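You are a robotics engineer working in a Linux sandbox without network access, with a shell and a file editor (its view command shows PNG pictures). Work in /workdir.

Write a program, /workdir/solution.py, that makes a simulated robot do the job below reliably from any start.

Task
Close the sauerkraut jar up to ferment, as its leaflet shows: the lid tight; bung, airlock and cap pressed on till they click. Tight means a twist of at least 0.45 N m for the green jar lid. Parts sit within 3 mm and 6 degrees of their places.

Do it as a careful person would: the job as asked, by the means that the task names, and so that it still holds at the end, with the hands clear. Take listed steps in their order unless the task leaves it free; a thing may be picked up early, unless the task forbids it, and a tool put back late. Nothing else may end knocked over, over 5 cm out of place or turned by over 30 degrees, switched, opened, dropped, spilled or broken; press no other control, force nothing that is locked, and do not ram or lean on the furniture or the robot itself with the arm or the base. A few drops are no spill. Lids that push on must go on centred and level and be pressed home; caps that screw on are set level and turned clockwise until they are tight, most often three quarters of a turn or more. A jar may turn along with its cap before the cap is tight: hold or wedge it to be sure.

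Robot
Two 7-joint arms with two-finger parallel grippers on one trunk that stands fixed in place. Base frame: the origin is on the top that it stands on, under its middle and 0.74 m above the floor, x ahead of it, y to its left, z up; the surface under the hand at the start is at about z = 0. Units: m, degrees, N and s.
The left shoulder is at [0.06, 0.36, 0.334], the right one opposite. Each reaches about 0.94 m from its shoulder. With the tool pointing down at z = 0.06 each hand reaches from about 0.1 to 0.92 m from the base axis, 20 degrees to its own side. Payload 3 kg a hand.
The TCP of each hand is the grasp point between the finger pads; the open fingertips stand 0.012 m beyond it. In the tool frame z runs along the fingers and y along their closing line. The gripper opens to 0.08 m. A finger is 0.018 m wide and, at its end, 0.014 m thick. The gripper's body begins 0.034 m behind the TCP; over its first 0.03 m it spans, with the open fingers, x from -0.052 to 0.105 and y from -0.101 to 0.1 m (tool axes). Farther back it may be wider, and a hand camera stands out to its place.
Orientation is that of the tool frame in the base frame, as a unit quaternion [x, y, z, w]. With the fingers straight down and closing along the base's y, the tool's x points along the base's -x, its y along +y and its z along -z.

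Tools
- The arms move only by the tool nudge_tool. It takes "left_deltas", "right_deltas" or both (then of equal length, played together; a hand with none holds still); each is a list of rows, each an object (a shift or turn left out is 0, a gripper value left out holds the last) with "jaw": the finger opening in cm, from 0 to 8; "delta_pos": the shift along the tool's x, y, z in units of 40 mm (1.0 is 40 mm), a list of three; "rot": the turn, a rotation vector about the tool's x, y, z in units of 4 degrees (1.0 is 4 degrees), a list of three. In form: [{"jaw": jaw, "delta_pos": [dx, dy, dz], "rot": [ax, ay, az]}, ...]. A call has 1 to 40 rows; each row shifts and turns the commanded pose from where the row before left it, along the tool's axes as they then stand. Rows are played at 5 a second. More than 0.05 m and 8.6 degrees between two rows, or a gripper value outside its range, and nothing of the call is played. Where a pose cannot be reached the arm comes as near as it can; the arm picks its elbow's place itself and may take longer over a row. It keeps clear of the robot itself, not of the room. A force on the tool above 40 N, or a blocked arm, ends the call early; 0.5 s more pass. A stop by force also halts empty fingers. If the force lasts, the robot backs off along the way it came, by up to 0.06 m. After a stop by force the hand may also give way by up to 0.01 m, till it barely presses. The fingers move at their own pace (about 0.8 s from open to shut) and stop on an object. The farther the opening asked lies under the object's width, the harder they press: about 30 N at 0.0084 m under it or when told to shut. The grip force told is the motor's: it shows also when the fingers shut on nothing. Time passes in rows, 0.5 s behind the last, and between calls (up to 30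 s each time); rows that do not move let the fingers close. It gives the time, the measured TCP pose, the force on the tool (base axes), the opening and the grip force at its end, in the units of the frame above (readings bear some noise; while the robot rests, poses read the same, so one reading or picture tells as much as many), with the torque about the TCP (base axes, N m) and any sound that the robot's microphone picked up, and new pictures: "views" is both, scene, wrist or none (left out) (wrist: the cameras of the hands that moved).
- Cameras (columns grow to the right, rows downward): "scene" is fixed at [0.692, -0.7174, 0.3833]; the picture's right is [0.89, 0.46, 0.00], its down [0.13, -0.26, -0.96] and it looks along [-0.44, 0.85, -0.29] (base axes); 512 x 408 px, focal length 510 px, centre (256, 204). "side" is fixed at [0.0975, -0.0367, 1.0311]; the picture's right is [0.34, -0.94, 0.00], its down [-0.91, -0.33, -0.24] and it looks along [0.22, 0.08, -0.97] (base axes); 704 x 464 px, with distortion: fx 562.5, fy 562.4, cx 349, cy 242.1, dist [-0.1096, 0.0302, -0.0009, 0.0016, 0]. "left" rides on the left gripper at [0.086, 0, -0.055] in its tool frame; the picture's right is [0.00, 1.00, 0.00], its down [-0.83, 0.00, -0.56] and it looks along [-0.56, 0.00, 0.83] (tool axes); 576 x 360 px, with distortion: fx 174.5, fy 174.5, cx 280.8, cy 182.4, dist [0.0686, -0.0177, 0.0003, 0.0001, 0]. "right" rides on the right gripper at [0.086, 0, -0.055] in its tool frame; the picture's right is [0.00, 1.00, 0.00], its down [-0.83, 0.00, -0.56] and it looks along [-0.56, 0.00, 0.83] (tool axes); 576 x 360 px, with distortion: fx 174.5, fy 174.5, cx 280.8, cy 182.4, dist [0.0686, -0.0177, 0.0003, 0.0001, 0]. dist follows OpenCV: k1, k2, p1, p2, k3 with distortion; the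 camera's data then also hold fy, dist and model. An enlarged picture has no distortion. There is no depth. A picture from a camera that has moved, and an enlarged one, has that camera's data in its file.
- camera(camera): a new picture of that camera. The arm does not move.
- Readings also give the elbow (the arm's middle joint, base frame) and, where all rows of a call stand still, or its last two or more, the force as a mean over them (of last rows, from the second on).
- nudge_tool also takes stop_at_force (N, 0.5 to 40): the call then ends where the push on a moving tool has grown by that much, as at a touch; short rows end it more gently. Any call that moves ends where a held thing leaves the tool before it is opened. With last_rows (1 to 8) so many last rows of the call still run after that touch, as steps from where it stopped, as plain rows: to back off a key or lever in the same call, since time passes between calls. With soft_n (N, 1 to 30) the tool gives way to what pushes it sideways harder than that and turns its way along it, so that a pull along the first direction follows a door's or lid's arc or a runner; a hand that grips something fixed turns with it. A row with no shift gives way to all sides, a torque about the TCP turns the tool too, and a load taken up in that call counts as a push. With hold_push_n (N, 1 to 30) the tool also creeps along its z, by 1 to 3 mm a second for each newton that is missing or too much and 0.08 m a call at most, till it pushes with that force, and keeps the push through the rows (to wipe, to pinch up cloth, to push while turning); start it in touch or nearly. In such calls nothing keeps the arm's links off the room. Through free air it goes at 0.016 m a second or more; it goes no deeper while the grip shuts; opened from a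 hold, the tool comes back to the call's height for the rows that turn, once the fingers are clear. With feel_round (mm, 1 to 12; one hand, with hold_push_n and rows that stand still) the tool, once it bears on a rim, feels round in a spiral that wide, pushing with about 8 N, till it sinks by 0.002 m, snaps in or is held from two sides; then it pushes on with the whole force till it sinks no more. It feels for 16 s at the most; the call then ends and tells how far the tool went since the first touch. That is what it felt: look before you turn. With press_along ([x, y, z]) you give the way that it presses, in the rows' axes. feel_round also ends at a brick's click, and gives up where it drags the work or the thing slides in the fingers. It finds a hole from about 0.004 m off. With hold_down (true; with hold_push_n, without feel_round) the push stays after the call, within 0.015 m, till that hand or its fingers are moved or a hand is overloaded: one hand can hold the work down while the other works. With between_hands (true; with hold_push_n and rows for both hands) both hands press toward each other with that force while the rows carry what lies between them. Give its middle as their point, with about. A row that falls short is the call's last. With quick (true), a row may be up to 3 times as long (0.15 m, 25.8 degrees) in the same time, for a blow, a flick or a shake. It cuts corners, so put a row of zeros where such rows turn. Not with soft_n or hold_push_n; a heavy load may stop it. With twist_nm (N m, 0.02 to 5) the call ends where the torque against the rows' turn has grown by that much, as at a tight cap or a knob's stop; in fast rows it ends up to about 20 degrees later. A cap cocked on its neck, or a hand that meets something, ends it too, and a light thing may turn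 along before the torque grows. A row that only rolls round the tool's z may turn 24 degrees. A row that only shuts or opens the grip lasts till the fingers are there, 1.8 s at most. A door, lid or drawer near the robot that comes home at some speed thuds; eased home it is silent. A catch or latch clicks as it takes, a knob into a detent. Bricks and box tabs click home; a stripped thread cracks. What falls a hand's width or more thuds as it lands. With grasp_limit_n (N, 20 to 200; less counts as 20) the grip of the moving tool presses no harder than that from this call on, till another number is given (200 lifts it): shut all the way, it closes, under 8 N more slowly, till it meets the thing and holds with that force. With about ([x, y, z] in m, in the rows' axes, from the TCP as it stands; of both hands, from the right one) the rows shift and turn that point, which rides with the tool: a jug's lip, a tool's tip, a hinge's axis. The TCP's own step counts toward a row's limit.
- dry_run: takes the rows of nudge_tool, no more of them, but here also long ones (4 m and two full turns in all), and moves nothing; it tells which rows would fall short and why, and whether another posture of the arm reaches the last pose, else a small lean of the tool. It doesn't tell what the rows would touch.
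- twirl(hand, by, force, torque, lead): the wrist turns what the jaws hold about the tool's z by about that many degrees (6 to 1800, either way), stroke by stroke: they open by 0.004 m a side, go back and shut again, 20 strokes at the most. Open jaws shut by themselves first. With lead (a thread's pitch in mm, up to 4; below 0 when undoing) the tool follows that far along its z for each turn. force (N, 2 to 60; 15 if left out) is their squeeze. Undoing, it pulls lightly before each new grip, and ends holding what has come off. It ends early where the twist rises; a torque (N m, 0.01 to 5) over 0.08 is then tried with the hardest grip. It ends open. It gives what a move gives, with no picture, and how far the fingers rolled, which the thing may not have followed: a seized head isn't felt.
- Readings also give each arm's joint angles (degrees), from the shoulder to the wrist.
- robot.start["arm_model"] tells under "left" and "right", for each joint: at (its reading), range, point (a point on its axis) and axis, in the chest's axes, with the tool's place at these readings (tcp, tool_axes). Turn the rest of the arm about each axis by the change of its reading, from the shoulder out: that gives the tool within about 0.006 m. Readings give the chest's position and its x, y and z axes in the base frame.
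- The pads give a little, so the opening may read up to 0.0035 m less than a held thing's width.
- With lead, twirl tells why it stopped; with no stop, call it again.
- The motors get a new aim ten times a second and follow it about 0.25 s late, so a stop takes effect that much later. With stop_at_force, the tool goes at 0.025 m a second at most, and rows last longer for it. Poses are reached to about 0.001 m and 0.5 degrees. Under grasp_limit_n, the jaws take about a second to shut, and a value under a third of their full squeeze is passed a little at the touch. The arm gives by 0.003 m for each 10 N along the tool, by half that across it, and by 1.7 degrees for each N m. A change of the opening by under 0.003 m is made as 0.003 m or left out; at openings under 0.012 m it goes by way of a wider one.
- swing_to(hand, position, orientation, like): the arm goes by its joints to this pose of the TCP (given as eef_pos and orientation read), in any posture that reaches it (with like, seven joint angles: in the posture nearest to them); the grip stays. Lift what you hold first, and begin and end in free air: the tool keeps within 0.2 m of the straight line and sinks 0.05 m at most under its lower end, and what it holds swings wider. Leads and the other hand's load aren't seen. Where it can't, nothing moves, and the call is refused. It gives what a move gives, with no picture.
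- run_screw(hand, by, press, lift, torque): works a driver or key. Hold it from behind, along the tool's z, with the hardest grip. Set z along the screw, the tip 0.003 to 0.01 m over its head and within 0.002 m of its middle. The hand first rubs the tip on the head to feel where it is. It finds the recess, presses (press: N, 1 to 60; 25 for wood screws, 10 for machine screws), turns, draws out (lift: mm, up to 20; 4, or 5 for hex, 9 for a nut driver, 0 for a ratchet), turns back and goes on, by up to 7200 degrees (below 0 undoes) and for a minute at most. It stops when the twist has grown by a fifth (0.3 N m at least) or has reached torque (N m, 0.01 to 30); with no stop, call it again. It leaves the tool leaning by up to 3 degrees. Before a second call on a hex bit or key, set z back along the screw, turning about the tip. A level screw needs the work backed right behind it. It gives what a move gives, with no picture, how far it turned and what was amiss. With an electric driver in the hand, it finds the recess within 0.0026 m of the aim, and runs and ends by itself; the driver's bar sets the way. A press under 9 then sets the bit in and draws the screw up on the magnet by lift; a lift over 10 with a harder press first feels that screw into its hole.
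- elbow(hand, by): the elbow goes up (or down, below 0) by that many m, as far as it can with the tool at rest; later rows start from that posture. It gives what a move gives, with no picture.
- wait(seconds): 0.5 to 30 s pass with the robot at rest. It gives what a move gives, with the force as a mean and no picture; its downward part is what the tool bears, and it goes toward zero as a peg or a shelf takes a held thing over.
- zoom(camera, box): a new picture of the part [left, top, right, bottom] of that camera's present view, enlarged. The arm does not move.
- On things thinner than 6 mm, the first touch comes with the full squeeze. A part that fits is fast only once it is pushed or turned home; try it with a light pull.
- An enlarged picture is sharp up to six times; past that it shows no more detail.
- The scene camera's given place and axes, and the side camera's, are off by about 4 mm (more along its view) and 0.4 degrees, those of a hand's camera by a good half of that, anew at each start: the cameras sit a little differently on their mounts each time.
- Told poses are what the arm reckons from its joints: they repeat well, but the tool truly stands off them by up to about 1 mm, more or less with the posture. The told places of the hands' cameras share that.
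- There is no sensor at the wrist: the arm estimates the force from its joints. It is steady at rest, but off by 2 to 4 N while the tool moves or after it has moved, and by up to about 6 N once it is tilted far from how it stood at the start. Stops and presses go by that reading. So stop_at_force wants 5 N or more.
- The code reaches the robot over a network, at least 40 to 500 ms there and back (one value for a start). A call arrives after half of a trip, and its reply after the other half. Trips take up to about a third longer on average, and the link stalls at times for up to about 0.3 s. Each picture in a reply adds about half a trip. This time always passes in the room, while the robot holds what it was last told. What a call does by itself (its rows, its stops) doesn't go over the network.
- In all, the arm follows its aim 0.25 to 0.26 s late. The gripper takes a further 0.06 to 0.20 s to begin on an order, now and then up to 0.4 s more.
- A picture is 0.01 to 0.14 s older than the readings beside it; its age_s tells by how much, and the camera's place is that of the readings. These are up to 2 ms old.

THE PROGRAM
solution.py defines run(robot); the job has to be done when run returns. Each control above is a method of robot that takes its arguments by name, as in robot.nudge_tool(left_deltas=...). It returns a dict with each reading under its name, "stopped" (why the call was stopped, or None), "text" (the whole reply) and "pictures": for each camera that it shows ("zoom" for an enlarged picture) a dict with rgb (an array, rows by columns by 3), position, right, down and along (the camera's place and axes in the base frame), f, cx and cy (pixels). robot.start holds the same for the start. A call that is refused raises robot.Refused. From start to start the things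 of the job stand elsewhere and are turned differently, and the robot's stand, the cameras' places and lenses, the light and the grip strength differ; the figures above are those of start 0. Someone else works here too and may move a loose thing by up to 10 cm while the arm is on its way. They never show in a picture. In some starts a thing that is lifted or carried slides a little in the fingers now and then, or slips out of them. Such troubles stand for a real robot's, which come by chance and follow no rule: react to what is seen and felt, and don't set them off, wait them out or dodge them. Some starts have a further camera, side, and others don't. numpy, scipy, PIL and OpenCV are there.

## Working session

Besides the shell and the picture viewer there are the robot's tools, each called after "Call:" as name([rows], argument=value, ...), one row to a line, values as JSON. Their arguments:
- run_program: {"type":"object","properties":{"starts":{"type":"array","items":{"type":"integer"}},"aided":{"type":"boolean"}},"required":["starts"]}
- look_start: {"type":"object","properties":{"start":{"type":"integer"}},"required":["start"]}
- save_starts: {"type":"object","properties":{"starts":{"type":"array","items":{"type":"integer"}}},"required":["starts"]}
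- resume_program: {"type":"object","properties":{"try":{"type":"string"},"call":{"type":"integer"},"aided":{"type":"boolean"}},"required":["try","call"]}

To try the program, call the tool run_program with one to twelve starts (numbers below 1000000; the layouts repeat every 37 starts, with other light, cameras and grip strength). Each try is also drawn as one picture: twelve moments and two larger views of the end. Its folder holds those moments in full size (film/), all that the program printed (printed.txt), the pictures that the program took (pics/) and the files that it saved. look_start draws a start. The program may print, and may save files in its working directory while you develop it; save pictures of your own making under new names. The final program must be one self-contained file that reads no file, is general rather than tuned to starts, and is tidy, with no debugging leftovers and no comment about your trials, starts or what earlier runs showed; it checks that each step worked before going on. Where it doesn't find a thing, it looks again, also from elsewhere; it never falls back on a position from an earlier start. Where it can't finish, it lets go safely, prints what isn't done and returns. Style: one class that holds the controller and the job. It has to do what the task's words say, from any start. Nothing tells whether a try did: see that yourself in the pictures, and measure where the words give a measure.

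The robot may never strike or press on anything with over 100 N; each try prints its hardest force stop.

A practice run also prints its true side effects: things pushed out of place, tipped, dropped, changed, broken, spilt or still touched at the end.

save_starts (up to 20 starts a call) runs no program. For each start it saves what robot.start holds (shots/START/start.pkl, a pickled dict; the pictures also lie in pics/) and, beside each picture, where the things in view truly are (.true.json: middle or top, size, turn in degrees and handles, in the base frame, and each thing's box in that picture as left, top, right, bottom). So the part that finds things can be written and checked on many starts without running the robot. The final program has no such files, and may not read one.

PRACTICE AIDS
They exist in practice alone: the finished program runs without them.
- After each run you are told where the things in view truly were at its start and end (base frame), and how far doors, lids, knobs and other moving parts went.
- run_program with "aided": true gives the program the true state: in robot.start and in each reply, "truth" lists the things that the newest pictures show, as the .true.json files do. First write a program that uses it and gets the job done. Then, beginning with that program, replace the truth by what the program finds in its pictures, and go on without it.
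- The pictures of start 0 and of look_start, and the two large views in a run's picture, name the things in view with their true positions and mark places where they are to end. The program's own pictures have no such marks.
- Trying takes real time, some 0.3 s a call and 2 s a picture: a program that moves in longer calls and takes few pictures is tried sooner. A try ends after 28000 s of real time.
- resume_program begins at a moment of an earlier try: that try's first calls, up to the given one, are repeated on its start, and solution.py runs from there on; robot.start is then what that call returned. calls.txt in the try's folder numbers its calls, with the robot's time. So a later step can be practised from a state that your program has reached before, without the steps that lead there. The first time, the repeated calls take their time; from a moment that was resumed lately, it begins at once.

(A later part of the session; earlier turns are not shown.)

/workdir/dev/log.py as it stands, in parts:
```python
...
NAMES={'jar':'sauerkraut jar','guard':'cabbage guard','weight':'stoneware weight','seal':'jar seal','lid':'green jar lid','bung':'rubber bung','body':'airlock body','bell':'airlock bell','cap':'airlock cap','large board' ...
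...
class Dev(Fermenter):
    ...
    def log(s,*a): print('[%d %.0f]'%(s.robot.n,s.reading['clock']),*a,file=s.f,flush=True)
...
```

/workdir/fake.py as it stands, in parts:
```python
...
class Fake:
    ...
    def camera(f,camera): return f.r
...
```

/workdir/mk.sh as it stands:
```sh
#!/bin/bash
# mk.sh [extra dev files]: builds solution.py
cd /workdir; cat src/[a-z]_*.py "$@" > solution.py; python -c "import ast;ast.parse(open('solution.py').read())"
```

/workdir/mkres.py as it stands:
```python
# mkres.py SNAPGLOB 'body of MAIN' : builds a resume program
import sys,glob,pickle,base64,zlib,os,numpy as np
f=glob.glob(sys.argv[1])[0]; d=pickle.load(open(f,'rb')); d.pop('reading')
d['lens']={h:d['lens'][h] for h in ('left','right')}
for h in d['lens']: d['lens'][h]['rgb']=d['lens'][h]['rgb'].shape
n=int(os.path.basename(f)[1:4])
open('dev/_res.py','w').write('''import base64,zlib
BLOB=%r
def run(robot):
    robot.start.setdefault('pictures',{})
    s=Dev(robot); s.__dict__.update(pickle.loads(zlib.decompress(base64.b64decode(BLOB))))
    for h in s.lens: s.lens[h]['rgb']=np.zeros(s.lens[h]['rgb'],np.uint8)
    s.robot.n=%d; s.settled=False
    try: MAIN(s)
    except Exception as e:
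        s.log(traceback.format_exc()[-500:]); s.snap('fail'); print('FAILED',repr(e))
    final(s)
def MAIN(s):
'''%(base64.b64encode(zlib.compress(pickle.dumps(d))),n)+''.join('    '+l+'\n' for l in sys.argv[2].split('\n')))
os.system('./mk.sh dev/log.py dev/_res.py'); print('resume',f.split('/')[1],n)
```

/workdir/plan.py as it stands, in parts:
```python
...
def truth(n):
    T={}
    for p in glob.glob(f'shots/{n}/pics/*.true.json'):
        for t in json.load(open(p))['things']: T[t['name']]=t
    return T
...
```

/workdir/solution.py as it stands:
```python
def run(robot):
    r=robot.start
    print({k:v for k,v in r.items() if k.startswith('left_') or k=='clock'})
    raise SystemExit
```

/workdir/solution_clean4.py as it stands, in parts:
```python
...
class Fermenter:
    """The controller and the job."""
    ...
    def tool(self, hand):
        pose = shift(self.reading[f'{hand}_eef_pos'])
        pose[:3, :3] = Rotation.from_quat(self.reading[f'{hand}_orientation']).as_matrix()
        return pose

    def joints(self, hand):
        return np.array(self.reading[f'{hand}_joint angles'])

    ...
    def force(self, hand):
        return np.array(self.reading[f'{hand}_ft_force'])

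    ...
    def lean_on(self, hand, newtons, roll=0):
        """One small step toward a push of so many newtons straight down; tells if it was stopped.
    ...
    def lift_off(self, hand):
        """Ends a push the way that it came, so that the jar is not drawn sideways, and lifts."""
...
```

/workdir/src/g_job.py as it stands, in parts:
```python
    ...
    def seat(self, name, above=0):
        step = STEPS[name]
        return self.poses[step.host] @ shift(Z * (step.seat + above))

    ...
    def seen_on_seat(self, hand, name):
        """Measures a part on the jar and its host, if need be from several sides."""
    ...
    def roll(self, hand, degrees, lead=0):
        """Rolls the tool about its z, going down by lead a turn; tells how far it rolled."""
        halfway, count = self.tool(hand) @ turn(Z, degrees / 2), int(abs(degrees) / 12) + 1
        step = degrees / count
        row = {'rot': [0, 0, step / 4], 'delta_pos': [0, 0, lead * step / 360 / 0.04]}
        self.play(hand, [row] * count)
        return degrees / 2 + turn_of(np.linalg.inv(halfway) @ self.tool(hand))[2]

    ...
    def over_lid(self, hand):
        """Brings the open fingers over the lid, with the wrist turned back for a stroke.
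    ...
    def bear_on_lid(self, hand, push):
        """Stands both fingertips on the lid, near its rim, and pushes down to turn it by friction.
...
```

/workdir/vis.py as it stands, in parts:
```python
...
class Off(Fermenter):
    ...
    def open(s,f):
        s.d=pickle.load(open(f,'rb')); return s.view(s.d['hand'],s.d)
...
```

```bash
cd /workdir && ls runs/105_start195/pics | tr '\n' ' '; cat runs/105_start195/pics/$(ls runs/105_start195/pics | grep json | sed -n 50p); cat mont.py
```

```text
000_left.json 000_left.png 000_right.json 000_right.png 000_scene.json 000_scene.png 000_side.json 000_side.png 007_zoom.json 007_zoom.png 008_zoom.json 008_zoom.png 009_zoom.json 009_zoom.png 010_zoom.json 010_zoom.png 012_zoom.json 012_zoom.png 013_zoom.json 013_zoom.png 014_zoom.json 014_zoom.png 015_zoom.json 015_zoom.png 016_zoom.json 016_zoom.png 017_zoom.json 017_zoom.png 019_zoom.json 019_zoom.png 020_zoom.json 020_zoom.png 021_zoom.json 021_zoom.png 022_zoom.json 022_zoom.png 023_zoom.json 023_zoom.png 025_zoom.json 025_zoom.png 026_zoom.json 026_zoom.png 027_zoom.json 027_zoom.png 028_zoom.json 028_zoom.png 036_zoom.json 036_zoom.png 037_zoom.json 037_zoom.png 038_zoom.json 038_zoom.png 039_zoom.json 039_zoom.png 040_zoom.json 040_zoom.png 047_zoom.json 047_zoom.png 052_zoom.json 052_zoom.png 069_zoom.json 069_zoom.png 070_zoom.json 070_zoom.png 082_zoom.json 082_zoom.png 083_zoom.json 083_zoom.png 088_zoom.json 088_zoom.png 092_zoom.json 092_zoom.png 102_zoom.json 102_zoom.png 103_zoom.json 103_zoom.png 114_zoom.json 114_zoom.png 115_zoom.json 115_zoom.png 118_zoom.json 118_zoom.png 122_zoom.json 122_zoom.png 132_zoom.json 132_zoom.png 133_zoom.json 133_zoom.png 144_zoom.json 144_zoom.png 145_zoom.json 145_zoom.png 168_zoom.json 168_zoom.png 172_zoom.json 172_zoom.png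 173_zoom.json 173_zoom.png 177_zoom.json 177_zoom.png 181_zoom.json 181_zoom.png 191_zoom.json 191_zoom.png 192_zoom.json 192_zoom.png 202_zoom.json 202_zoom.png 203_zoom.json 203_zoom.png 244_zoom.json 244_zoom.png 245_zoom.json 245_zoom.png 282_zoom.json 282_zoom.png 283_zoom.json 283_zoom.png 338_zoom.json 338_zoom.png 339_zoom.json 339_zoom.png 347_zoom.json 347_zoom.png 350_zoom.json 350_zoom.png 360_zoom.json 360_zoom.png 361_zoom.json 361_zoom.png 370_zoom.json 370_zoom.png 371_zoom.json 371_zoom.png 390_zoom.json 390_zoom.png 397_zoom.json 397_zoom.png 409_zoom.json 409_zoom.png 410_zoom.json 410_zoom.png 420_zoom.json 420_zoom.png 421_zoom.json 421_zoom.png 437_zoom.json 437_zoom.png 440_zoom.json 440_zoom.png 450_zoom.json 450_zoom.png 451_zoom.json 451_zoom.png 460_zoom.json 460_zoom.png 461_zoom.json 461_zoom.png 465_zoom.json 465_zoom.png 469_zoom.json 469_zoom.png 478_zoom.json 478_zoom.png 479_zoom.json 479_zoom.png 488_zoom.json 488_zoom.png 489_zoom.json 489_zoom.png {"position": [0.3034, 0.1725, 0.2218], "right": [0.6425, 0.7662, -0.0039], "down": [0.7002, -0.5851, 0.409], "along": [0.3112, -0.2655, -0.9125], "f": 605.3, "cx": 282.4, "cy": 139.6, "age_s": 0.036}import sys,cv2,numpy as np,os
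def mont(files,out,cols=3,w=None,h=None,labels=None):
    ims=[]
    for i,f in enumerate(files):
        im=cv2.imread(f) if isinstance(f,str) else f
        if im is None: im=np.zeros((100,100,3),np.uint8)
        if w is None: h,w=im.shape[:2]
        s=min(w/im.shape[1],h/im.shape[0])
        im=cv2.resize(im,None,fx=s,fy=s,interpolation=cv2.INTER_AREA if s<1 else cv2.INTER_CUBIC)
        c=np.zeros((h,w,3),np.uint8); c[:min(h,im.shape[0]),:min(w,im.shape[1])]=im[:h,:w]
        lab=labels[i] if labels else (f[-30:] if isinstance(f,str) else '')
        cv2.putText(c,str(lab),(3,14),0,0.45,(0,0,0),3);cv2.putText(c,str(lab),(3,14),0,0.45,(255,255,255),1)
        ims.append(c)
    while len(ims)%cols: ims.append(np.zeros_like(ims[0]))
    cv2.imwrite(out,np.vstack([np.hstack(ims[i:i+cols]) for i in range(0,len(ims),cols)]))
if __name__=='__main__':
    out=sys.argv[1]; cols=int(sys.argv[2]); w=int(sys.argv[3]); h=int(sys.argv[4])
    mont(sys.argv[5:],out,cols,w,h)
```

```bash
cd /workdir && P=runs/105_start195/pics; python mont.py m.png 2 576 360 $P/244_zoom.png $P/245_zoom.png $P/282_zoom.png $P/283_zoom.png $P/338_zoom.png $P/339_zoom.png $P/360_zoom.png $P/361_zoom.png; for n in 244 245 282 283 338 339 360 361; do cat $P/${n}_zoom.json; echo; done; ls runs/106_start195 | grep '^s' | tr '\n' ' '
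```

```text
{"position": [0.2605, -0.1841, 0.2554], "right": [-0.8822, 0.471, 0.0001], "down": [0.3896, 0.7293, 0.5625], "along": [0.2649, 0.4962, -0.8268], "f": 413.2, "cx": 284.1, "cy": 253.3, "age_s": 0.022}
{"position": [0.2605, -0.1841, 0.2554], "right": [-0.8822, 0.471, 0.0001], "down": [0.3895, 0.7293, 0.5625], "along": [0.2649, 0.4962, -0.8269], "f": 430.2, "cx": 286.4, "cy": 183.7, "age_s": 0.051}
{"position": [0.3841, -0.0856, 0.2532], "right": [0.2672, -0.9636, 0.005], "down": [-0.7976, -0.2183, 0.5623], "along": [-0.5408, -0.1542, -0.8269], "f": 407.8, "cx": 286.5, "cy": 250.0, "age_s": 0.03}
{"position": [0.3841, -0.0856, 0.2532], "right": [0.2673, -0.9636, 0.005], "down": [-0.7976, -0.2183, 0.5623], "along": [-0.5408, -0.1543, -0.8269], "f": 427.6, "cx": 311.4, "cy": 180.1, "age_s": 0.042}
{"position": [0.3331, -0.0209, 0.2534], "right": [0.9104, -0.4136, 0.0005], "down": [-0.343, -0.7545, 0.5595], "along": [-0.231, -0.5096, -0.8288], "f": 407.8, "cx": 284.3, "cy": 250.0, "age_s": 0.04}
{"position": [0.3331, -0.0209, 0.2534], "right": [0.9104, -0.4136, 0.0006], "down": [-0.343, -0.7545, 0.5595], "along": [-0.231, -0.5096, -0.8288], "f": 424.4, "cx": 283.0, "cy": 181.3, "age_s": 0.042}
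{"position": [0.3634, -0.1568, 0.2515], "right": [-0.65, -0.7599, 0.0017], "down": [-0.6263, 0.5369, 0.5653], "along": [-0.4305, 0.3663, -0.825], "f": 610.2, "cx": 282.2, "cy": -17.8, "age_s": 0.036}
{"position": [0.3633, -0.1568, 0.2515], "right": [-0.65, -0.7599, 0.0017], "down": [-0.6263, 0.5369, 0.5653], "along": [-0.4305, 0.3663, -0.825], "f": 413.7, "cx": 288.7, "cy": 181.2, "age_s": 0.044}
s032_add_guard.pkl s037_take_guard.pkl s064_add_weight.pkl s068_take_weight.pkl s091_add_seal.pkl s094_take_seal.pkl s137_add_lid.pkl s140_take_lid.pkl s284_add_bung.pkl s291_take_bung.pkl s329_add_body.pkl s332_take_body.pkl s371_add_body.pkl s401_add_bell.pkl s404_take_bell.pkl s427_add_cap.pkl s431_take_cap.pkl solution.py swings.txt 
```

View /workdir/m.png

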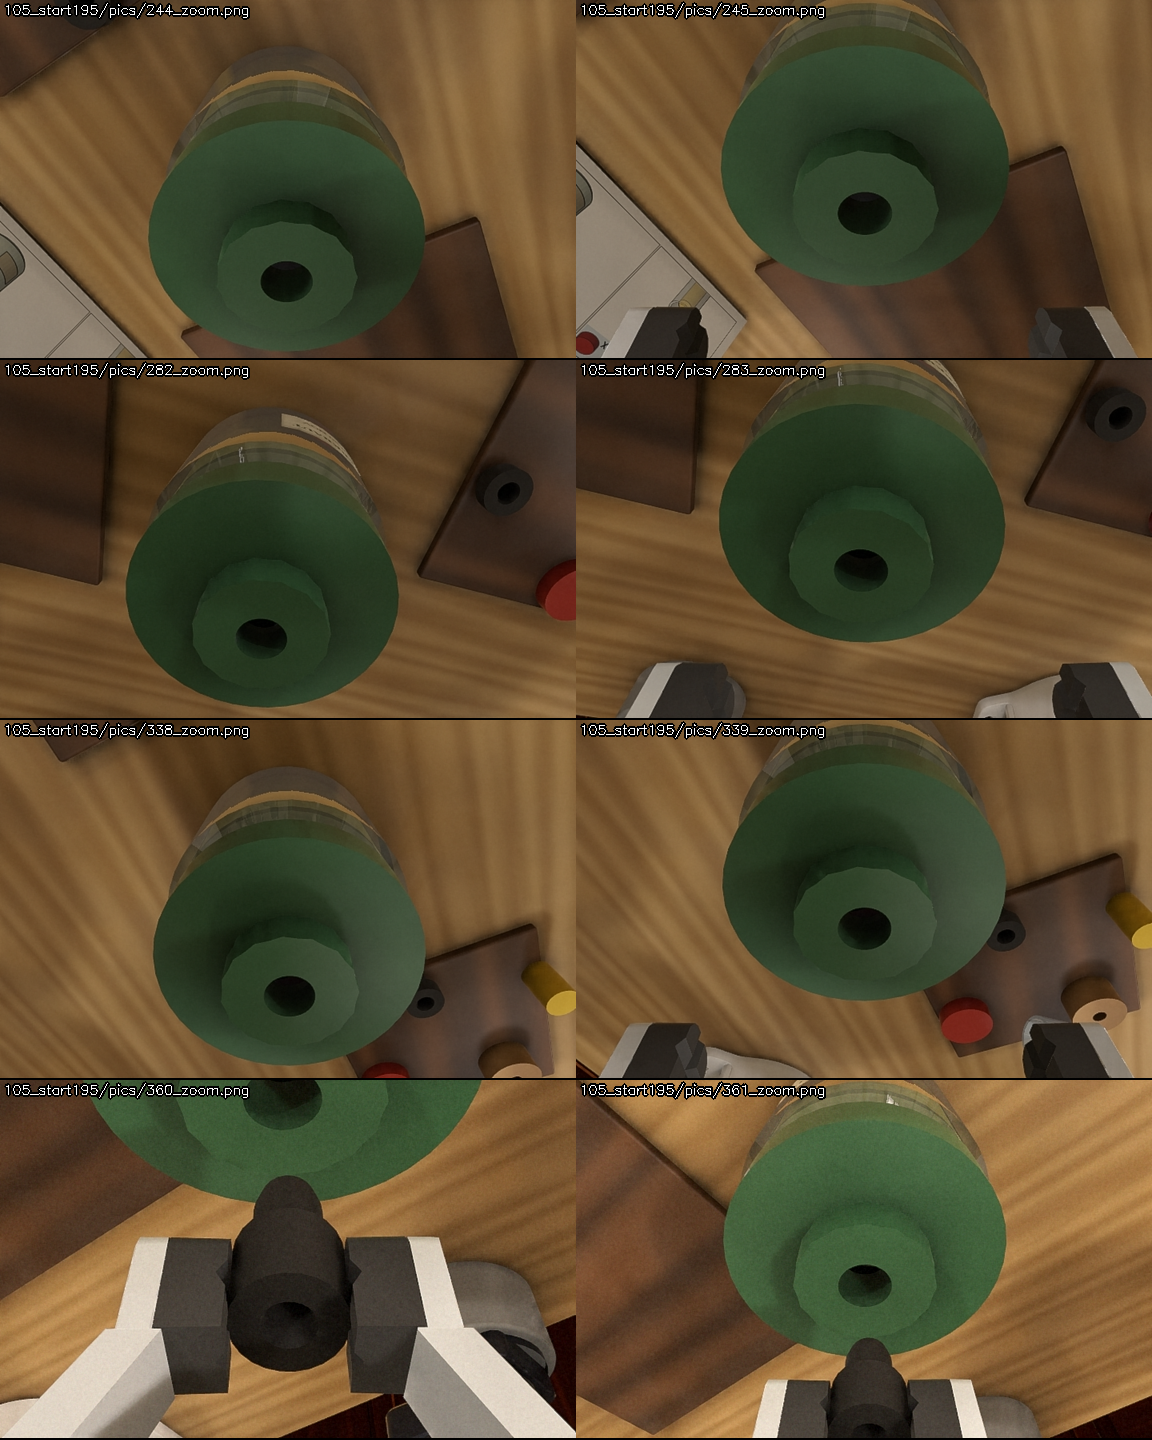

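```bash
cd /workdir && cp solution_clean4.py solution.py; for d in runs/09[5-9]_* runs/10[0-6]_*; do [ -f $d/log.txt ] && grep -E "run down" $d/log.txt | sed "s|^|$(basename $d) |" ; done | cut -c1-200 > rd.txt; wc -l rd.txt; python - <<'E'
import re
for l in open('/workdir/rd.txt'):
    v=[tuple(map(int,m)) for m in re.findall(r'(-?\d+)/(-?\d+)/(-?\d+)',l)]
    if v and (max(a for a,b,c in v)>15 or max(c for a,b,c in v)>5 or min(b for a,b,c in v)<8 or max(b for a,b,c in v)>21): print(l.strip())
E
```

```text
68 rd.txt
102_start1 [227 284] * run down 0 7/12/2 -17/14/5 -3/16/6 -8/16/6 -5/14/6 2/16/4 -1/14/4 jar 57 rel 335
102_start12 [201 245] * run down 234 -20/13/2 -7/12/1 -11/13/3 10/15/3 19/13/1 -2/17/3 0/13/1 -11/16/4 -16/14/4 jar -173 rel 342
102_start12 [240 289] * run down 0 -10/14/3 -13/14/4 -6/14/2 -3/16/6 -2/15/2 0/15/2 14/14/3 jar -173 rel 215
102_start163 [225 362] * run down 0 -2/15/2 16/16/2 -5/16/2 -2/16/2 -8/15/5 3/16/3 3/14/1 jar 92 rel 27
102_start58 [229 383] * run down 0 5/15/3 -3/15/1 -6/15/0 -4/18/4 -7/17/4 -6/17/8 3/17/6 jar 117 rel 48
102_start60 [226 348] * run down 234 17/11/0 15/11/3 15/13/1 31/13/0 10/14/3 7/16/2 12/15/3 4/14/2 5/14/1 jar -141 rel 342
102_start60 [264 402] * run down 0 18/11/2 7/15/5 11/18/8 11/16/7 29/14/5 8/17/6 5/12/4 jar -141 rel 215
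102_start62 [190 286] * run down 237 26/13/2 8/13/1 17/14/1 37/14/0 16/15/2 20/15/0 23/13/0 27/18/1 27/14/2 jar -80 rel 53
102_start62 [228 340] * run down 0 27/12/3 19/14/3 18/11/1 13/18/4 6/15/5 11/14/5 -3/13/2 jar -80 rel 286
102_start64 [205 310] * run down 234 23/9/0 6/14/1 18/13/2 2/13/1 7/13/2 32/14/3 24/16/1 21/13/0 12/13/2 jar 166 rel 217
102_start64 [244 364] * run down 0 10/14/1 8/15/2 13/15/3 14/15/5 14/16/4 8/15/3 18/17/3 jar 166 rel 91
102_start70 [208 275] * run down 229 8/13/2 -1/13/4 6/11/2 -5/15/3 -14/13/1 -6/12/1 -10/14/1 -7/13/2 16/14/1 jar 64 rel 157
102_start70 [248 322] * run down 0 3/16/8 -4/14/3 3/16/7 -3/17/4 1/15/5 -5/17/7 2/14/6 jar 64 rel 25
102_start72 [202 262] * run down 203 20/13/2 9/12/5 2/17/2 12/14/3 16/18/1 10/15/4 13/16/3 21/16/3 16/17/5 1/13/2 jar -89 rel 0
102_start72 [239 305] * run down 0 12/13/0 11/16/4 8/17/4 25/15/5 17/15/4 4/15/4 jar -89 rel 203
102_start73 [192 281] * run down 227 12/13/2 17/15/6 9/16/6 15/14/2 22/15/3 6/14/2 19/16/6 12/14/0 31/16/2 jar -3 rel 195
102_start73 [232 334] * run down 0 21/12/0 33/17/1 5/13/1 28/17/3 12/14/2 15/16/2 -1/15/1 jar -3 rel 61
103_start1 [232 289] * run down 0 -12/13/0 7/13/0 4/13/2 43/15/3 6/18/3 0/14/0 jar 26 rel 267
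103_start163 [187 308] * run down 208 -10/12/4 1/15/2 8/12/2 -5/14/2 6/15/0 -3/15/1 -9/15/1 16/15/1 3/12/0 jar 92 rel 148
103_start163 [223 363] * run down 0 9/12/0 22/15/2 9/15/2 5/15/6 -6/16/3 14/16/3 jar 92 rel 353
103_start62 [199 300] * run down 210 9/11/1 13/15/4 21/15/5 27/16/5 18/16/5 23/12/1 20/16/7 33/17/5 17/13/4 jar -80 rel 39
103_start62 [235 351] * run down 0 21/15/3 28/13/2 27/15/0 13/15/2 -1/13/4 24/16/4 jar -80 rel 248
103_start72 [207 267] * run down 180 4/14/1 2/12/2 18/17/3 5/14/4 -10/16/2 2/13/2 9/15/3 13/16/0 9/14/1 1/14/2 jar -88 rel 351
103_start72 [243 309] * run down 0 23/12/1 17/17/5 14/14/5 7/15/4 25/16/3 15/15/0 jar -89 rel 169
106_start10 [233 294] * run down 1 -8/13/1 -4/13/0 -1/16/3 6/16/0 -2/16/2 23/15/5 jar 122 rel 71
106_start47 [242 298] * run down 0 -10/13/2 -11/18/7 0/14/1 3/13/4 -8/15/2 3/14/2 jar 122 rel 69
```

```bash
cd /workdir && for r in 103_start1 102_start1 101_start1 106_start195; do echo "#### $r"; [ -d runs/$r ] && ./lg $r 230 | sed -n '/=== add seal/,/=== add bung/p' | grep -vE "take|inspect|shut|held|check_" ; done; ls runs/103_start1 runs/102_start1| grep '^s.*lid'; cat dev/x5.py | head -40
```

```text
#### 103_start1
[100 132] === add seal
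[116 156]   in hand moved [ 0.5  0.3 -1.1] [ 0.2  0.2 -0. ]
[120 161]     left {'stop_at_force': 6} stopped in row 6  F F [1.  0.  1.1] T [0.17, -0.12, 0.02] at [314.5  27.9 130.9]
[120 161] * let go [0.5 4.9 0.2]
[127 167] v40 seen_on_seat seal OK sup 0.95 fill 0.45 at [283.3  55.7 122.1] tilt 0.2 err [-0.7  0.7  0.1] 0 0.2s
[127 167] * off seat seal True [0.3 5.7 0.1]
[135 178] * press [-3.8  1.  25.3] 0.7
[141 184] now guard [ 0  0 97] t0 weight [ 0 -1 98] t0 seal [  0   0 117] t0
[141 184] === add lid
[156 204]   in hand moved [-0.5 -0.1  0.6] [-0.2  0.1 -0. ]
[160 209] * let go [0.9 9.9 0.4]
[167 215] v46 seen_on_seat lid OK sup 0.87 fill 0.62 at [284.   55.5 130.9] tilt 0.3 err [-0.   0.5 -0.1] 0 0.2s
[167 215] * off seat lid True [0.1 6.7 0.3]
[173 224] * bear on lid 516 jar 57 rel 148
[178 230] * borne 1.8 [-1.9  0.3 13.4]
[197 249] * run down 207 3/12/1 -12/13/1 -13/16/3 -19/11/1 -11/14/0 -10/14/1 14/15/0 7/15/3 -2/14/0 jar 57 rel 97
[206 257] v48 seen_on_seat lid OK sup 0.91 fill 0.80 at [285.   55.  126.6] tilt 0.3 err [ 0.   0.  -0.4] 0 0.2s
[206 257] * off seat lid True [0.3 2.4 0.7]
[214 270] * bear on lid 207 jar 57 rel 97
[219 276] * borne 1.7 [-1.4  2.  12.9]
[232 289] * run down 0 -12/13/0 7/13/0 4/13/2 43/15/3 6/18/3 0/14/0 jar 26 rel 267
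[241 296] v50 seen_on_seat lid OK sup 0.91 fill 0.69 at [287.3  56.4 124.3] tilt 0.3 err [-0.7  0.4  0.3] 0 0.2s
[241 296] * off seat lid True [ 0.  -0.4  0.2]
[253 308] * TWIST idle -0.04 ['-4', '-5', '-2', '-3', '-12', '-2', '-5', '1'] [ 47.5 -10.2   6.1 159.8   2.3  30.3  -6.5]
[254 308] * bear on lid 0 jar 26 rel 267
[256 312]     left {'stop_at_force': 9} stopped in row 4  F F [0.6 0.1 0.5] T [0.28, -0.12, 0.02] at [287.6  56.6 140.1]
[260 316] * borne 1.8 [-1.   0.5 10.4]
[270 324] @ 12 mean -0.02 sd 0.07 F 12.1 -0.00 0.10 -0.00 0.01 -0.03 -0.11 -0.09 0.10 jar 26 rel 273
[285 338] @ 24 mean 0.17 sd 0.08 F 24.1 0.12 0.11 0.07 0.07 0.15 0.25 0.27 0.22 jar 26 rel 279
[298 350] @ 29 mean 0.16 sd 0.04 F 28.8 0.29 0.24 0.24 0.20 0.15 0.14 0.14 0.11 jar 26 rel 286
[316 366] @ 24 mean 0.17 sd 0.10 F 24.2 0.13 0.20 0.13 -0.02 0.11 0.15 0.10 0.09 0.12 0.13 0.23 0.34 0.31 0.30 0.26 0.19 jar 25 rel 297
[330 379] @ 24 mean 0.09 sd 0.04 F 23.8 0.25 0.15 0.15 0.14 0.11 0.10 0.10 0.14 0.08 0.04 -0.00 0.07 jar 25 rel 306
[350 397] @ 29 mean 0.12 sd 0.05 F 28.8 0.13 0.07 0.09 0.17 0.11 0.06 0.14 0.16 0.12 -0.00 0.17 0.20 0.14 0.09 jar 25 rel 318
[361 406] v52 seen_on_seat lid OK sup 0.88 fill 0.52 at [287.5  56.7 123.6] tilt 0.2 err [-0.5  0.7 -0.4] 0 0.1s
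[361 406] * off seat lid True [ 0.2 -1.6  0.3]
[361 406] now guard [-1  0 97] t0 weight [-1 -1 98] t0 lid [  0   0 124] t0
[362 406] FINAL guard [-1  0 97] t0 weight [-1 -1 98] t0 seal [ -1   0 117] t0 lid [  0   0 124] t0 bung [ 106 -287   13] t0 body [  73 -173   27] t90 bell [ -24 -155   27] t0 cap [ -67 -261   13] t19
#### 102_start1
[90 122] === add seal
[106 145]   in hand moved [-0.3  0.1 -0.5] [-0.1 -0.3  0. ]
[110 151]     left {'stop_at_force': 6} stopped in row 8  F F [0.9 0.5 1.2] T [0.33, 0.12, 0.17] at [300.6  17.4 130.4]
[110 151] * let go [0.3 4.2 0.2]
[117 157] v38 seen_on_seat seal OK sup 0.92 fill 0.39 at [284.   55.8 121.3] tilt 0.6 err [-1.   0.8  0.3] 0 0.2s
[117 157] * off seat seal True [0.2 4.3 0.3]
[128 170] * press [ 0.4  0.9 27.7] 0.2
[134 177] now guard [ 0  0 97] t0 weight [ 1  0 98] t0 seal [  1  -1 117] t0
[134 177] === add lid
[149 197]   in hand moved [ 0.1 -0.4  0. ] [-0.2  0.  -0. ]
[153 203] * let go [0.7 9.5 0.4]
[160 208] v44 seen_on_seat lid OK sup 0.91 fill 0.68 at [283.7  55.6 131. ] tilt 0.4 err [-0.3  0.6  0. ] 0 0.2s
[160 208] * off seat lid True [0.1 7.  0.4]
[166 218] * bear on lid 540 jar 57 rel 155
[171 224] * borne 1.8 [-1.7  1.3 13.5]
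[190 243] * run down 230 6/13/3 -1/14/2 7/11/3 4/14/2 5/13/5 0/14/1 -9/17/3 -2/15/4 -13/16/4 jar 57 rel 104
[199 250] v46 seen_on_seat lid OK sup 0.90 fill 0.80 at [285.   55.2 126.4] tilt 0.3 err [ 1.   0.2 -0.6] 0 0.2s
[199 250] * off seat lid True [0.4 2.4 0.8]
[207 264] * bear on lid 230 jar 57 rel 104
[212 270] * borne 2.0 [-0.2 -0.4 13.6]
[227 284] * run down 0 7/12/2 -17/14/5 -3/16/6 -8/16/6 -5/14/6 2/16/4 -1/14/4 jar 57 rel 335
[236 292] v48 seen_on_seat lid OK sup 0.88 fill 0.65 at [284.5  55.6 123.6] tilt 0.4 err [-0.5  0.6 -0.4] 0 0.2s
[236 292] * off seat lid True [0.2 0.1 0.5]
[248 305] * TWIST idle 0.07 ['-1', '5', '12', '6', '4', '8', '8', '6'] [ 54.3 -10.1  -0.7 159.9  -0.3  30.3  -7.2]
[249 305] * bear on lid 0 jar 57 rel 335
[257 314] * borne 1.6 [ 0.7  2.5 23.9]
[266 322] * TWIST True 8 16/24/2 32/24/2 26/24/2 60/26/0 64/23/0 59/26/0 74/27/2 75/24/1 z 139.1 jar 55 rel 342
[276 330] v50 seen_on_seat lid OK sup 0.89 fill 0.59 at [283.6  55.3 123.4] tilt 0.4 err [-1.4  0.3  0.4] 0 0.2s
[276 330] * off seat lid True [ 0.2 -0.7  0.2]
[276 330] now guard [ 0  0 97] t0 weight [ 0  0 98] t0 lid [  0   0 123] t0
[276 330] === add bung
#### 101_start1
[88 116] === add seal
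[104 140]   in hand moved [ 0.8  0.2 -0.2] [-0.2 -0.4  0. ]
[108 146]     left {'stop_at_force': 6} stopped in row 7  F F [ 0.6 -0.7 -0.3] T [0.36, -0.06, 0.12] at [301.   16.5 130.4]
[108 146] * let go [0.7 3.6 0.1]
[115 152] v38 seen_on_seat seal OK sup 0.94 fill 0.45 at [285.2  54.9 121.8] tilt 0.8 err [ 0.2  0.9 -0.2] 0 0.1s
[115 152] * off seat seal True [0.8 4.6 0.5]
[125 164] * press [ 0.5  2.1 26.8] -0.0
[132 171] now guard [ 0  0 97] t0 weight [ 0  1 98] t0 seal [  1  -1 117] t0
[132 171] === add lid
[143 188] * TROUBLE Trouble('the lid has slipped out of the fingers') 
[144 189] === add lid
[159 208]   in hand moved [ 0.2 -0.3  0.3] [ 0.2  0.  -0. ]
[163 214] * let go [0.4 9.5 0.3]
[170 219] v46 seen_on_seat lid OK sup 0.89 fill 0.70 at [284.2  55.1 131.4] tilt 0.4 err [0.2 0.1 0.4] 0 0.1s
[170 219] * off seat lid True [0.3 8.4 0.5]
[177 231] * bear on lid 540 jar 57 rel 152
[184 238] * borne 1.3 [-1.7  1.9 14.2]
[186 244] * run down 234 [-2.   2.9 16.3] jar 57 rel 98
[195 251] v48 seen_on_seat lid OK sup 0.91 fill 0.77 at [284.2  54.2 127.1] tilt 0.3 err [ 0.2 -0.8  0.1] 0 0.1s
[195 251] * off seat lid True [0.1 2.9 0.7]
[203 265] * bear on lid 234 jar 57 rel 97
[210 273] * borne 1.1 [-0.8  0.8 13.6]
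[211 273] !! MOVED jar [0.284, 0.055, 0.059] 0 -> [0.288, 0.055, 0.059] 0
[211 273] !! MOVED guard [0.284, 0.055, 0.097] 0 -> [0.288, 0.055, 0.097] 0
[212 277] * run down 0 [ 2.7  6.8 16.9] jar 52 rel 327
[226 292] * TROUBLE Trouble('the jar is not where it was') 
[226 292] === add lid
[231 296] v53 seen_on_seat lid OK sup 0.88 fill 0.57 at [287.2  55.6 123.9] tilt 0.2 err [-0.8  0.6 -0.1] 0 0.2s
[231 296] * off seat lid True [ 0.1 -0.6  0.2]
[242 307] * TWIST idle -0.11 ['0', '0', '-3', '-8', '-15', '-10', '-17', '-12'] [ 48.7 -10.1   4.8 159.6   2.3  30.6  -6.7]
[243 307] * bear on lid 0 jar 52 rel 327
[252 316] * borne 1.1 [-2.   0.6 24.5]
[260 323] * TWIST True 7 6/24/2 8/23/2 6/23/2 6/23/2 41/22/1 56/22/0 76/22/1 z 139.0 jar 52 rel 338
[270 331] v55 seen_on_seat lid OK sup 0.89 fill 0.59 at [286.7  55.5 123.7] tilt 0.4 err [-1.3  0.5  0.7] 0 0.2s
[270 331] * off seat lid True [ 0.1 -1.   0.1]
[270 331] now guard [ 0  0 97] t0 weight [-1  1 98] t0 lid [  0   0 123] t0
[270 331] === add bung
#### 106_start195
[91 143] === add seal
[106 168]   in hand moved [0.3 0.1 0.2] [-0.3 -0.  -0. ]
[110 175]     left {'stop_at_force': 6} stopped in row 5  F F [0.4 0.1 2.1] T [-0.1, 0.18, -0.09] at [ 324.  -143.4  132.1]
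[110 175] * let go [0.4 4.9 0.1]
[117 183] v39 seen_on_seat seal OK sup 0.92 fill 0.47 at [ 301.5 -109.2  122.4] tilt 0.1 err [-0.5 -0.2  0.4] 0 0.1s
[117 183] * off seat seal True [0.6 5.3 0.1]
[130 202] * press [ 0.6  1.7 27.2] 0.4
[137 212] now guard [ 0  0 97] t0 weight [-1 -1 98] t0 seal [  0   0 117] t0
[137 212] === add lid
[152 235]   in hand moved [ 1.2 -0.2 -0. ] [-0.2 -0.3 -0. ]
[156 242] * let go [0.3 8.7 0.3]
[163 249] v45 seen_on_seat lid OK sup 0.91 fill 0.68 at [ 301.9 -109.3  131.5] tilt 0.2 err [-0.1 -0.3  0.5] 0 0.1s
[163 249] * off seat lid True [0.1 7.2 0.5]
[169 259] * bear on lid 540 jar 122 rel 232
[175 268] * borne 1.5 [-0.3  1.5 13.1]
[196 295] * run down 211 -7/11/1 -16/14/3 -12/12/1 -16/16/1 -6/16/2 -7/16/1 -8/15/2 -8/16/1 -25/13/1 -1/14/0 jar 122 rel 199
[206 306] v47 seen_on_seat lid OK sup 0.90 fill 0.77 at [ 301.8 -109.4  126.6] tilt 0.2 err [-0.2 -0.4 -0.4] 0 0.1s
[206 306] * off seat lid True [0.1 2.3 0.1]
[214 322] * bear on lid 211 jar 122 rel 199
[221 333] * borne 1.9 [-0.2  0.8 14.9]
[234 349] * run down 0 0/14/0 -6/16/2 -2/16/1 -18/16/4 -13/16/3 -10/17/3 jar 122 rel 48
[243 358] v49 seen_on_seat lid OK sup 0.91 fill 0.68 at [ 302.1 -109.6  123.8] tilt 0.2 err [ 0.1 -0.6 -0.2] 0 0.1s
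[243 358] * off seat lid True [ 0.1 -1.   0.2]
[255 374] * TWIST idle -0.05 ['-3', '-12', '-4', '-1', '2', '3', '-7', '-21'] [ 35.1  13.   27.3 131.4  -9.8  37.5  -3.5]
[256 374] * bear on lid 0 jar 122 rel 48
[264 385] * borne 1.8 [ 0.4  2.9 23.9]
[273 396] * TWIST True 8 6/24/1 -8/23/3 -14/25/1 17/25/2 48/25/2 55/25/2 60/24/0 59/24/0 z 139.5 jar 122 rel 59
[284 408] v51 seen_on_seat lid OK sup 0.89 fill 0.70 at [ 301.8 -109.5  123.7] tilt 0.1 err [-0.2 -0.5  0.7] 0 0.1s
[284 408] * off seat lid True [ 0.1 -0.9  0.1]
[284 408] now guard [ 0 -1 97] t0 weight [-1 -1 98] t0 lid [  0   0 123] t0
[284 408] === add bung
s134_add_lid.pkl
s137_take_lid.pkl
s141_add_lid.pkl
s144_take_lid.pkl
THREAD=516
def TT(s,hand,push):
    idle=s.idle_twist(hand); s.bear_on_lid(hand,12); out=[]
    for p,n in ((12,8),(24,8),(29,8),(24,16),(24,12),(29,14)):
        s.bear_on(hand,p); s.lean_on(hand,p); t=[]; f=[]
        for i in range(n):
            s.lean_on(hand,p,0.8); t.append(s.twist(hand)-idle); f.append(s.force(hand)[2])
        s.log('@',p,'mean %.2f sd %.2f F %.1f'%(np.mean(t[2:]),np.std(t[2:]),np.mean(f[2:])),' '.join('%.2f'%x for x in t),s.yaws())
    return True
Dev.twist_tight=TT
def MAIN(s):
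    s.persist(2,s.survey)
    for k in ('guard','weight','seal','lid'): s.persist(6,s.add,k)
```

```bash
cd /workdir && cat > dev/x6.txt <<'E'
h='left'; s.hand=h; s.stack.append('lid'); s.poses['lid']=s.seat('lid',0.0028); s.thread_left=207; s.tw=[]
def st():
    s.robot.camera(camera='scene'); T=s.robot.truth; j,l,g=(T[NAMES[k]] for k in ('jar','lid','guard'))
    return np.array(j['centre'][:2])*1000,j['yaw'],(j['yaw']-l['yaw'])%360,(np.array(g['centre'][:2])-j['centre'][:2])*1000,(j['yaw']-T[NAMES['seal']]['yaw'])%360
s.seen_on_seat(h,'lid'); s.over_lid(h); s.bear_on_lid(h,14.4)
for c in range(14):
    for sign in (1,-1):
        out=[]
        for i in range(5):
            Fermenter.roll(s,h,35*sign,PITCH); out.append('%d/%d/%d'%(100*s.reading[h+'_torque'][2],s.force(h)[2],np.hypot(*s.force(h)[:2]))); s.lean_on(h,14.4)
        s.log('@',c,sign,' '.join(out),*st(),s.tool(h)[:3,3]*1000,s.joints(h))
s.lift_off(h)
E
python mkres.py 'runs/103_start1/s141_*.pkl' "$(cat dev/x6.txt)"
```

```text
resume 103_start1 141
```

Call:
resume_program(try="103_start1", call=206, aided=true)

```text
start 1: the program ran to its end; ended at 587 s after 332 calls; force stops 0; side effects: none; picture: runs/113_start1/film.png
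truly, at the start (base frame, m): sauerkraut jar middle [0.284, 0.055, 0.059], turned 57.0 degrees; cabbage guard middle [0.196, 0.396, 0.027], turned 123.0 degrees; stoneware weight middle [0.227, 0.227, 0.024], turned -106.0 degrees; jar seal middle [0.318, 0.462, 0.011], turned -14.0 degrees; airlock bell middle [0.264, -0.099, 0.027], turned -46.0 degrees; green jar lid middle [0.369, 0.242, 0.028], turned -88.0 degrees; rubber bung middle [0.394, -0.231, 0.013], turned 81.0 degrees; airlock body middle [0.361, -0.117, 0.027], turned -62.0 degrees; airlock cap middle [0.221, -0.205, 0.013], turned 57.0 degrees; fermenting jar leaflet middle [0.566, 0.097, 0.133], turned -93.0 degrees; airlock board middle [0.305, -0.14, 0.017], turned -90.0 degrees
truly, at the end (base frame, m): sauerkraut jar middle [0.287, 0.055, 0.059], turned 36.0 degrees; cabbage guard middle [0.287, 0.055, 0.097], turned 42.0 degrees; stoneware weight middle [0.287, 0.054, 0.098], turned -141.0 degrees; jar seal middle [0.286, 0.055, 0.118], turned -112.0 degrees; airlock bell middle [0.264, -0.099, 0.027], turned -46.0 degrees; green jar lid middle [0.287, 0.055, 0.127], turned -26.0 degrees; rubber bung middle [0.394, -0.231, 0.013], turned 81.0 degrees; airlock body middle [0.361, -0.117, 0.027], turned -62.0 degrees; airlock cap middle [0.221, -0.205, 0.013], turned 57.0 degrees; airlock board middle [0.305, -0.14, 0.017], turned -90.0 degrees; fermenting jar leaflet middle [0.566, 0.097, 0.133], turned -93.0 degrees; jar parts board middle [0.307, 0.3, 0.005], turned -88.0 degrees
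```

```bash
cd /workdir && ./lg $(ls runs | tail -1) 250
```

```text
/workdir/runs/113_start1
[144 259] v0 check_host jar OK sup 0.77 fill -0.83 at [285.   55.4  59.1] tilt 0.4 err [-0.   0.4  0.1] 0 0.1s
[145 259] v1 seen_on_seat lid OK sup 0.90 fill 0.77 at [284.8  55.  126.6] tilt 0.3 err [-0.2  0.  -0.4] 0 0.1s
[145 259] * off seat lid True [0.3 3.  0.7]
[153 272] * bear on lid 207 jar 57 rel 97
[159 279] * borne 1.9 [-1.5  1.1 13.7]
[170 290] @ 0 1 7/12/2 8/12/1 32/15/2 -11/13/3 9/18/1 [286.  55.] 36.0 237.0 [0. 0.] 148.0 [285.   54.6 140.6] [ 55.3  -6.   -1.8 160.1  -0.2  25.9 -69.7]
[181 300] @ 0 -1 0/15/1 2/13/4 -2/13/4 6/14/4 -3/11/6 [286.  55.] 36.0 62.0 [0. 0.] 148.0 [287.1  55.1 142.7] [ 45.7  -6.3   8.1 159.8   2.2  26.4 103.1]
[192 311] @ 1 1 -3/14/2 7/14/1 -22/14/2 -16/17/1 -11/15/2 [286.  55.] 36.0 236.0 [0. 0.] 148.0 [285.4  54.8 140.5] [ 55.2  -5.9  -1.7 160.   -0.2  25.9 -69.7]
[203 322] @ 1 -1 -10/15/2 1/11/2 0/13/2 -9/16/3 5/12/2 [286.  55.] 36.0 61.0 [0. 0.] 148.0 [286.8  55.7 142.7] [ 45.8  -6.4   7.9 159.9   2.3  26.4 102.9]
[214 333] @ 2 1 -1/16/2 -2/14/2 -11/13/2 -8/13/2 13/16/2 [286.  55.] 36.0 236.0 [0. 0.] 148.0 [285.9  54.6 140.6] [ 55.4  -5.8  -2.  159.9   0.   25.9 -70.1]
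[225 344] @ 2 -1 2/14/1 -6/14/2 10/14/1 -15/15/3 14/13/3 [286.  55.] 36.0 61.0 [0. 0.] 148.0 [287.   55.7 142.8] [ 46.   -6.4   7.8 160.    2.2  26.4 103.1]
[236 354] @ 3 1 23/15/2 -9/11/3 -4/13/1 -10/14/1 -9/14/2 [286.  55.] 36.0 236.0 [0. 0.] 148.0 [286.2  54.3 140.6] [ 55.6  -5.8  -2.2 159.9   0.1  25.9 -70.3]
[247 365] @ 3 -1 2/14/1 11/15/2 -8/14/2 -22/12/1 2/15/2 [286.  55.] 36.0 61.0 [0. 0.] 148.0 [286.4  55.9 142.9] [ 47.   -6.5   6.6 160.    1.8  26.4 103.6]
[258 376] @ 4 1 -2/14/3 -5/14/1 -2/13/2 1/13/1 -16/15/5 [286.  55.] 36.0 236.0 [0. 0.] 148.0 [286.9  54.2 140.6] [ 56.4  -5.7  -3.2 159.8  -0.4  25.9 -70. ]
[269 387] @ 4 -1 5/15/0 7/13/1 0/15/2 6/15/3 -14/12/2 [286.  55.] 36.0 61.0 [0. 0.] 148.0 [285.9  56.1 143. ] [ 40.8  -6.6  13.3 160.1   3.5  26.4 102.2]
[280 398] @ 5 1 1/14/1 -15/14/3 -6/14/2 -13/12/2 -1/13/1 [286.  55.] 36.0 235.0 [0. 0.] 148.0 [287.4  54.9 140.5] [ 57.8  -5.8  -4.7 159.8  -0.8  25.9 -69.7]
[291 408] @ 5 -1 -4/15/2 -17/15/2 2/14/2 -5/13/1 -12/13/2 [286.  55.] 36.0 62.0 [0. 0.] 148.0 [286.   56.4 142.9] [ 42.   -6.6  12.  160.1   3.2  26.4 102.3]
[302 419] @ 6 1 -8/15/1 -17/14/3 -9/13/1 -6/15/2 2/14/4 [286.  55.] 36.0 235.0 [0. 0.] 148.0 [287.2  54.9 140.4] [ 52.2  -5.8   1.2 159.9   0.5  25.9 -70.6]
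[313 430] @ 6 -1 4/14/2 7/12/4 1/18/3 -11/13/1 -8/12/0 [287.  55.] 36.0 61.0 [-1.  0.] 148.0 [286.3  55.7 142.9] [ 37.   -6.7  17.3 160.    4.8  26.4 101.5]
[324 441] @ 7 1 -9/15/2 1/16/2 4/14/3 -3/13/3 15/13/1 [287.  55.] 36.0 236.0 [-1.  0.] 148.0 [287.1  54.6 140.5] [ 47.9  -5.8   5.7 159.8   1.9  25.9 -71.7]
[335 452] @ 7 -1 -19/15/1 8/14/2 -9/16/2 -4/12/1 -2/13/1 [287.  55.] 36.0 62.0 [-1.  0.] 148.0 [286.5  56.4 142.9] [ 39.6  -6.7  14.5 160.1   3.8  26.4 101.7]
[346 462] @ 8 1 -7/15/2 2/12/3 -11/14/2 -14/14/2 5/14/1 [287.  55.] 36.0 236.0 [-1.  0.] 148.0 [287.   54.5 140.5] [ 50.2  -5.7   3.4 159.8   1.1  25.9 -70.9]
[357 473] @ 8 -1 -16/15/1 -8/15/3 5/13/1 -21/13/2 17/12/1 [287.  55.] 36.0 61.0 [-1.  0.] 148.0 [286.7  55.7 142.9] [ 35.2  -6.7  19.2 160.    5.1  26.5 101.1]
[368 484] @ 9 1 -3/15/2 -20/14/4 1/14/1 5/14/2 -4/15/1 [287.  55.] 36.0 236.0 [-1.  0.] 148.0 [287.   54.7 140.6] [ 46.5  -5.8   7.2 159.8   1.9  25.9 -71.7]
[379 495] @ 9 -1 -12/15/2 -1/12/2 -1/15/4 -6/13/2 10/13/1 [287.  55.] 36.0 61.0 [-1.  0.] 148.0 [286.5  55.9 142.9] [ 31.6  -6.9  23.  160.    6.1  26.5 100.6]
[390 506] @ 10 1 -2/17/1 -11/14/2 -17/15/3 5/16/2 -16/10/1 [287.  55.] 36.0 236.0 [0. 0.] 148.0 [286.9  54.7 140.3] [ 43.9  -5.9  10.  159.9   2.6  25.9 -72.2]
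[401 516] @ 10 -1 -7/15/1 4/14/2 -3/12/2 -8/17/2 -6/14/2 [287.  55.] 36.0 61.0 [0. 0.] 148.0 [286.6  55.4 142.8] [ 29.1  -7.   25.7 159.9   6.9  26.6  99.8]
[412 527] @ 11 1 7/12/3 8/14/0 -10/15/2 9/16/1 -11/15/2 [287.  55.] 36.0 236.0 [0. 0.] 148.0 [286.7  55.  140.7] [ 41.9  -5.9  12.1 159.9   3.2  25.9 -72.5]
[423 538] @ 11 -1 -13/12/1 1/13/4 -7/14/1 10/14/1 5/13/2 [287.  55.] 36.0 62.0 [0. 0.] 148.0 [287.4  55.8 142.9] [ 32.6  -6.8  21.8 159.9   6.   26.5 100.3]
[434 549] @ 12 1 -8/14/2 -17/13/1 -12/14/2 1/15/1 8/15/1 [287.  55.] 36.0 237.0 [0. 0.] 148.0 [286.4  54.5 140.5] [ 44.4  -5.9   9.5 159.9   2.6  25.9 -72.2]
[445 560] @ 12 -1 -16/15/1 -2/14/2 0/15/1 10/13/2 0/13/2 [287.  55.] 36.0 62.0 [0. 0.] 148.0 [287.   55.9 142.9] [ 29.6  -7.   25.  159.9   7.   26.5  99.7]
[456 571] @ 13 1 7/15/4 -2/14/0 1/14/1 -2/15/1 3/14/2 [287.  55.] 36.0 237.0 [0. 0.] 148.0 [287.   54.  140.5] [ 42.   -5.8  12.  159.8   3.2  25.9 -72.6]
[467 581] @ 13 -1 11/15/2 -5/9/2 7/16/2 -7/13/2 -16/14/5 [287.  55.] 36.0 62.0 [0. 0.] 148.0 [286.9  56.3 143.1] [ 33.2  -6.8  21.2 160.    5.6  26.5 100.6]
[473 587] FINAL guard [ 0  0 97] t0 weight [ 0 -1 98] t0 seal [ -1   0 118] t1 lid [  0   0 127] t0 bung [ 107 -286   13] t0 body [  74 -172   27] t90 bell [ -23 -154   27] t0 cap [ -66 -260   13] t19
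```

```bash
cd /workdir && cat > dev/x6.txt <<'E'
h='left'; s.hand=h; s.stack.append('lid'); s.poses['lid']=s.seat('lid',0.0028); s.thread_left=207; s.tw=[]
def st():
    s.robot.camera(camera='scene'); T=s.robot.truth; j,l,g,e=(T[NAMES[k]] for k in ('jar','lid','guard','seal'))
    return 'jar',np.array(j['centre'])*1000,j['yaw'],j['tilt'],'lid',np.array(l['centre'])*1000,(j['yaw']-l['yaw'])%360,l['tilt'],'guard',(np.array(g['centre'][:2])-j['centre'][:2])*1000,'seal',np.array(e['centre'])*1000,(j['yaw']-e['yaw'])%360,e['tilt']
s.seen_on_seat(h,'lid'); s.over_lid(h); s.log(*st()); s.log(s.robot.truth[NAMES['seal']]); s.bear_on_lid(h,14.4)
for i in range(36):
    Fermenter.roll(s,h,6,PITCH); o='%d/%d/%d'%(100*s.reading[h+'_torque'][2],s.force(h)[2],np.hypot(*s.force(h)[:2]))
    if i%3==2: s.lean_on(h,14.4)
    s.log('@',i,o,*st())
s.lift_off(h)
E
python mkres.py 'runs/103_start1/s141_*.pkl' "$(cat dev/x6.txt)"
```

```text
resume 103_start1 141
```

Call:
resume_program(try="103_start1", call=206, aided=true)

```text
start 1: the program ran to its end; ended at 272 s after 13 calls; force stops 0; side effects: none; picture: runs/114_start1/film.png
truly, at the start (base frame, m): sauerkraut jar middle [0.284, 0.055, 0.059], turned 57.0 degrees; cabbage guard middle [0.196, 0.396, 0.027], turned 123.0 degrees; stoneware weight middle [0.227, 0.227, 0.024], turned -106.0 degrees; jar seal middle [0.318, 0.462, 0.011], turned -14.0 degrees; airlock bell middle [0.264, -0.099, 0.027], turned -46.0 degrees; green jar lid middle [0.369, 0.242, 0.028], turned -88.0 degrees; rubber bung middle [0.394, -0.231, 0.013], turned 81.0 degrees; airlock body middle [0.361, -0.117, 0.027], turned -62.0 degrees; airlock cap middle [0.221, -0.205, 0.013], turned 57.0 degrees; fermenting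 jar leaflet middle [0.566, 0.097, 0.133], turned -93.0 degrees; airlock board middle [0.305, -0.14, 0.017], turned -90.0 degrees
truly, at the end (base frame, m): sauerkraut jar middle [0.285, 0.055, 0.059], turned 57.0 degrees; stoneware weight middle [0.284, 0.054, 0.098], turned -120.0 degrees; airlock bell middle [0.264, -0.099, 0.027], turned -46.0 degrees; green jar lid middle [0.285, 0.055, 0.127], turned -40.0 degrees; rubber bung middle [0.394, -0.231, 0.013], turned 81.0 degrees; airlock body middle [0.361, -0.117, 0.027], turned -62.0 degrees; airlock cap middle [0.221, -0.205, 0.013], turned 57.0 degrees; airlock board middle [0.305, -0.14, 0.017], turned -90.0 degrees; fermenting jar leaflet middle [0.566, 0.097, 0.133], turned -93.0 degrees; jar parts board middle [0.307, 0.3, 0.005], turned -88.0 degrees
FAILED KeyError('cabbage guard')
```

```bash
cd /workdir && ./lg $(ls runs | tail -1) 450
```

```text
/workdir/runs/114_start1
[144 259] v0 check_host jar OK sup 0.76 fill -0.87 at [284.9  55.4  59.5] tilt 0.4 err [-0.1  0.4  0.5] 0 0.1s
[145 259] v1 seen_on_seat lid OK sup 0.88 fill 0.79 at [284.9  55.1 126.8] tilt 0.4 err [-0.1  0.1 -0.2] 0 0.1s
[145 259] * off seat lid True [0.2 2.8 0.7]
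[153 272]                        ~~^^
  File "solution.py", line 1779, in st
    s.robot.camera(camera='scene'); T=s.robot.truth; j,l,g,e=(T[NAMES[k]] for k in ('jar','lid','guard','seal'))
                                                     ^^^^^^^
  File "solution.py", line 1779, in <genexpr>
    s.robot.camera(camera='scene'); T=s.robot.truth; j,l,g,e=(T[NAMES[k]] for k in ('jar','lid','guard','seal'))
                                                              ~^^^^^^^^^^
KeyError: 'cabbage guard'

[154 272] FINAL weight [-1 -1 98] t0 lid [  0   0 127] t0 bung [ 109 -286   13] t0 body [  76 -172   27] t90 bell [ -21 -154   27] t0 cap [ -64 -260   13] t19
```

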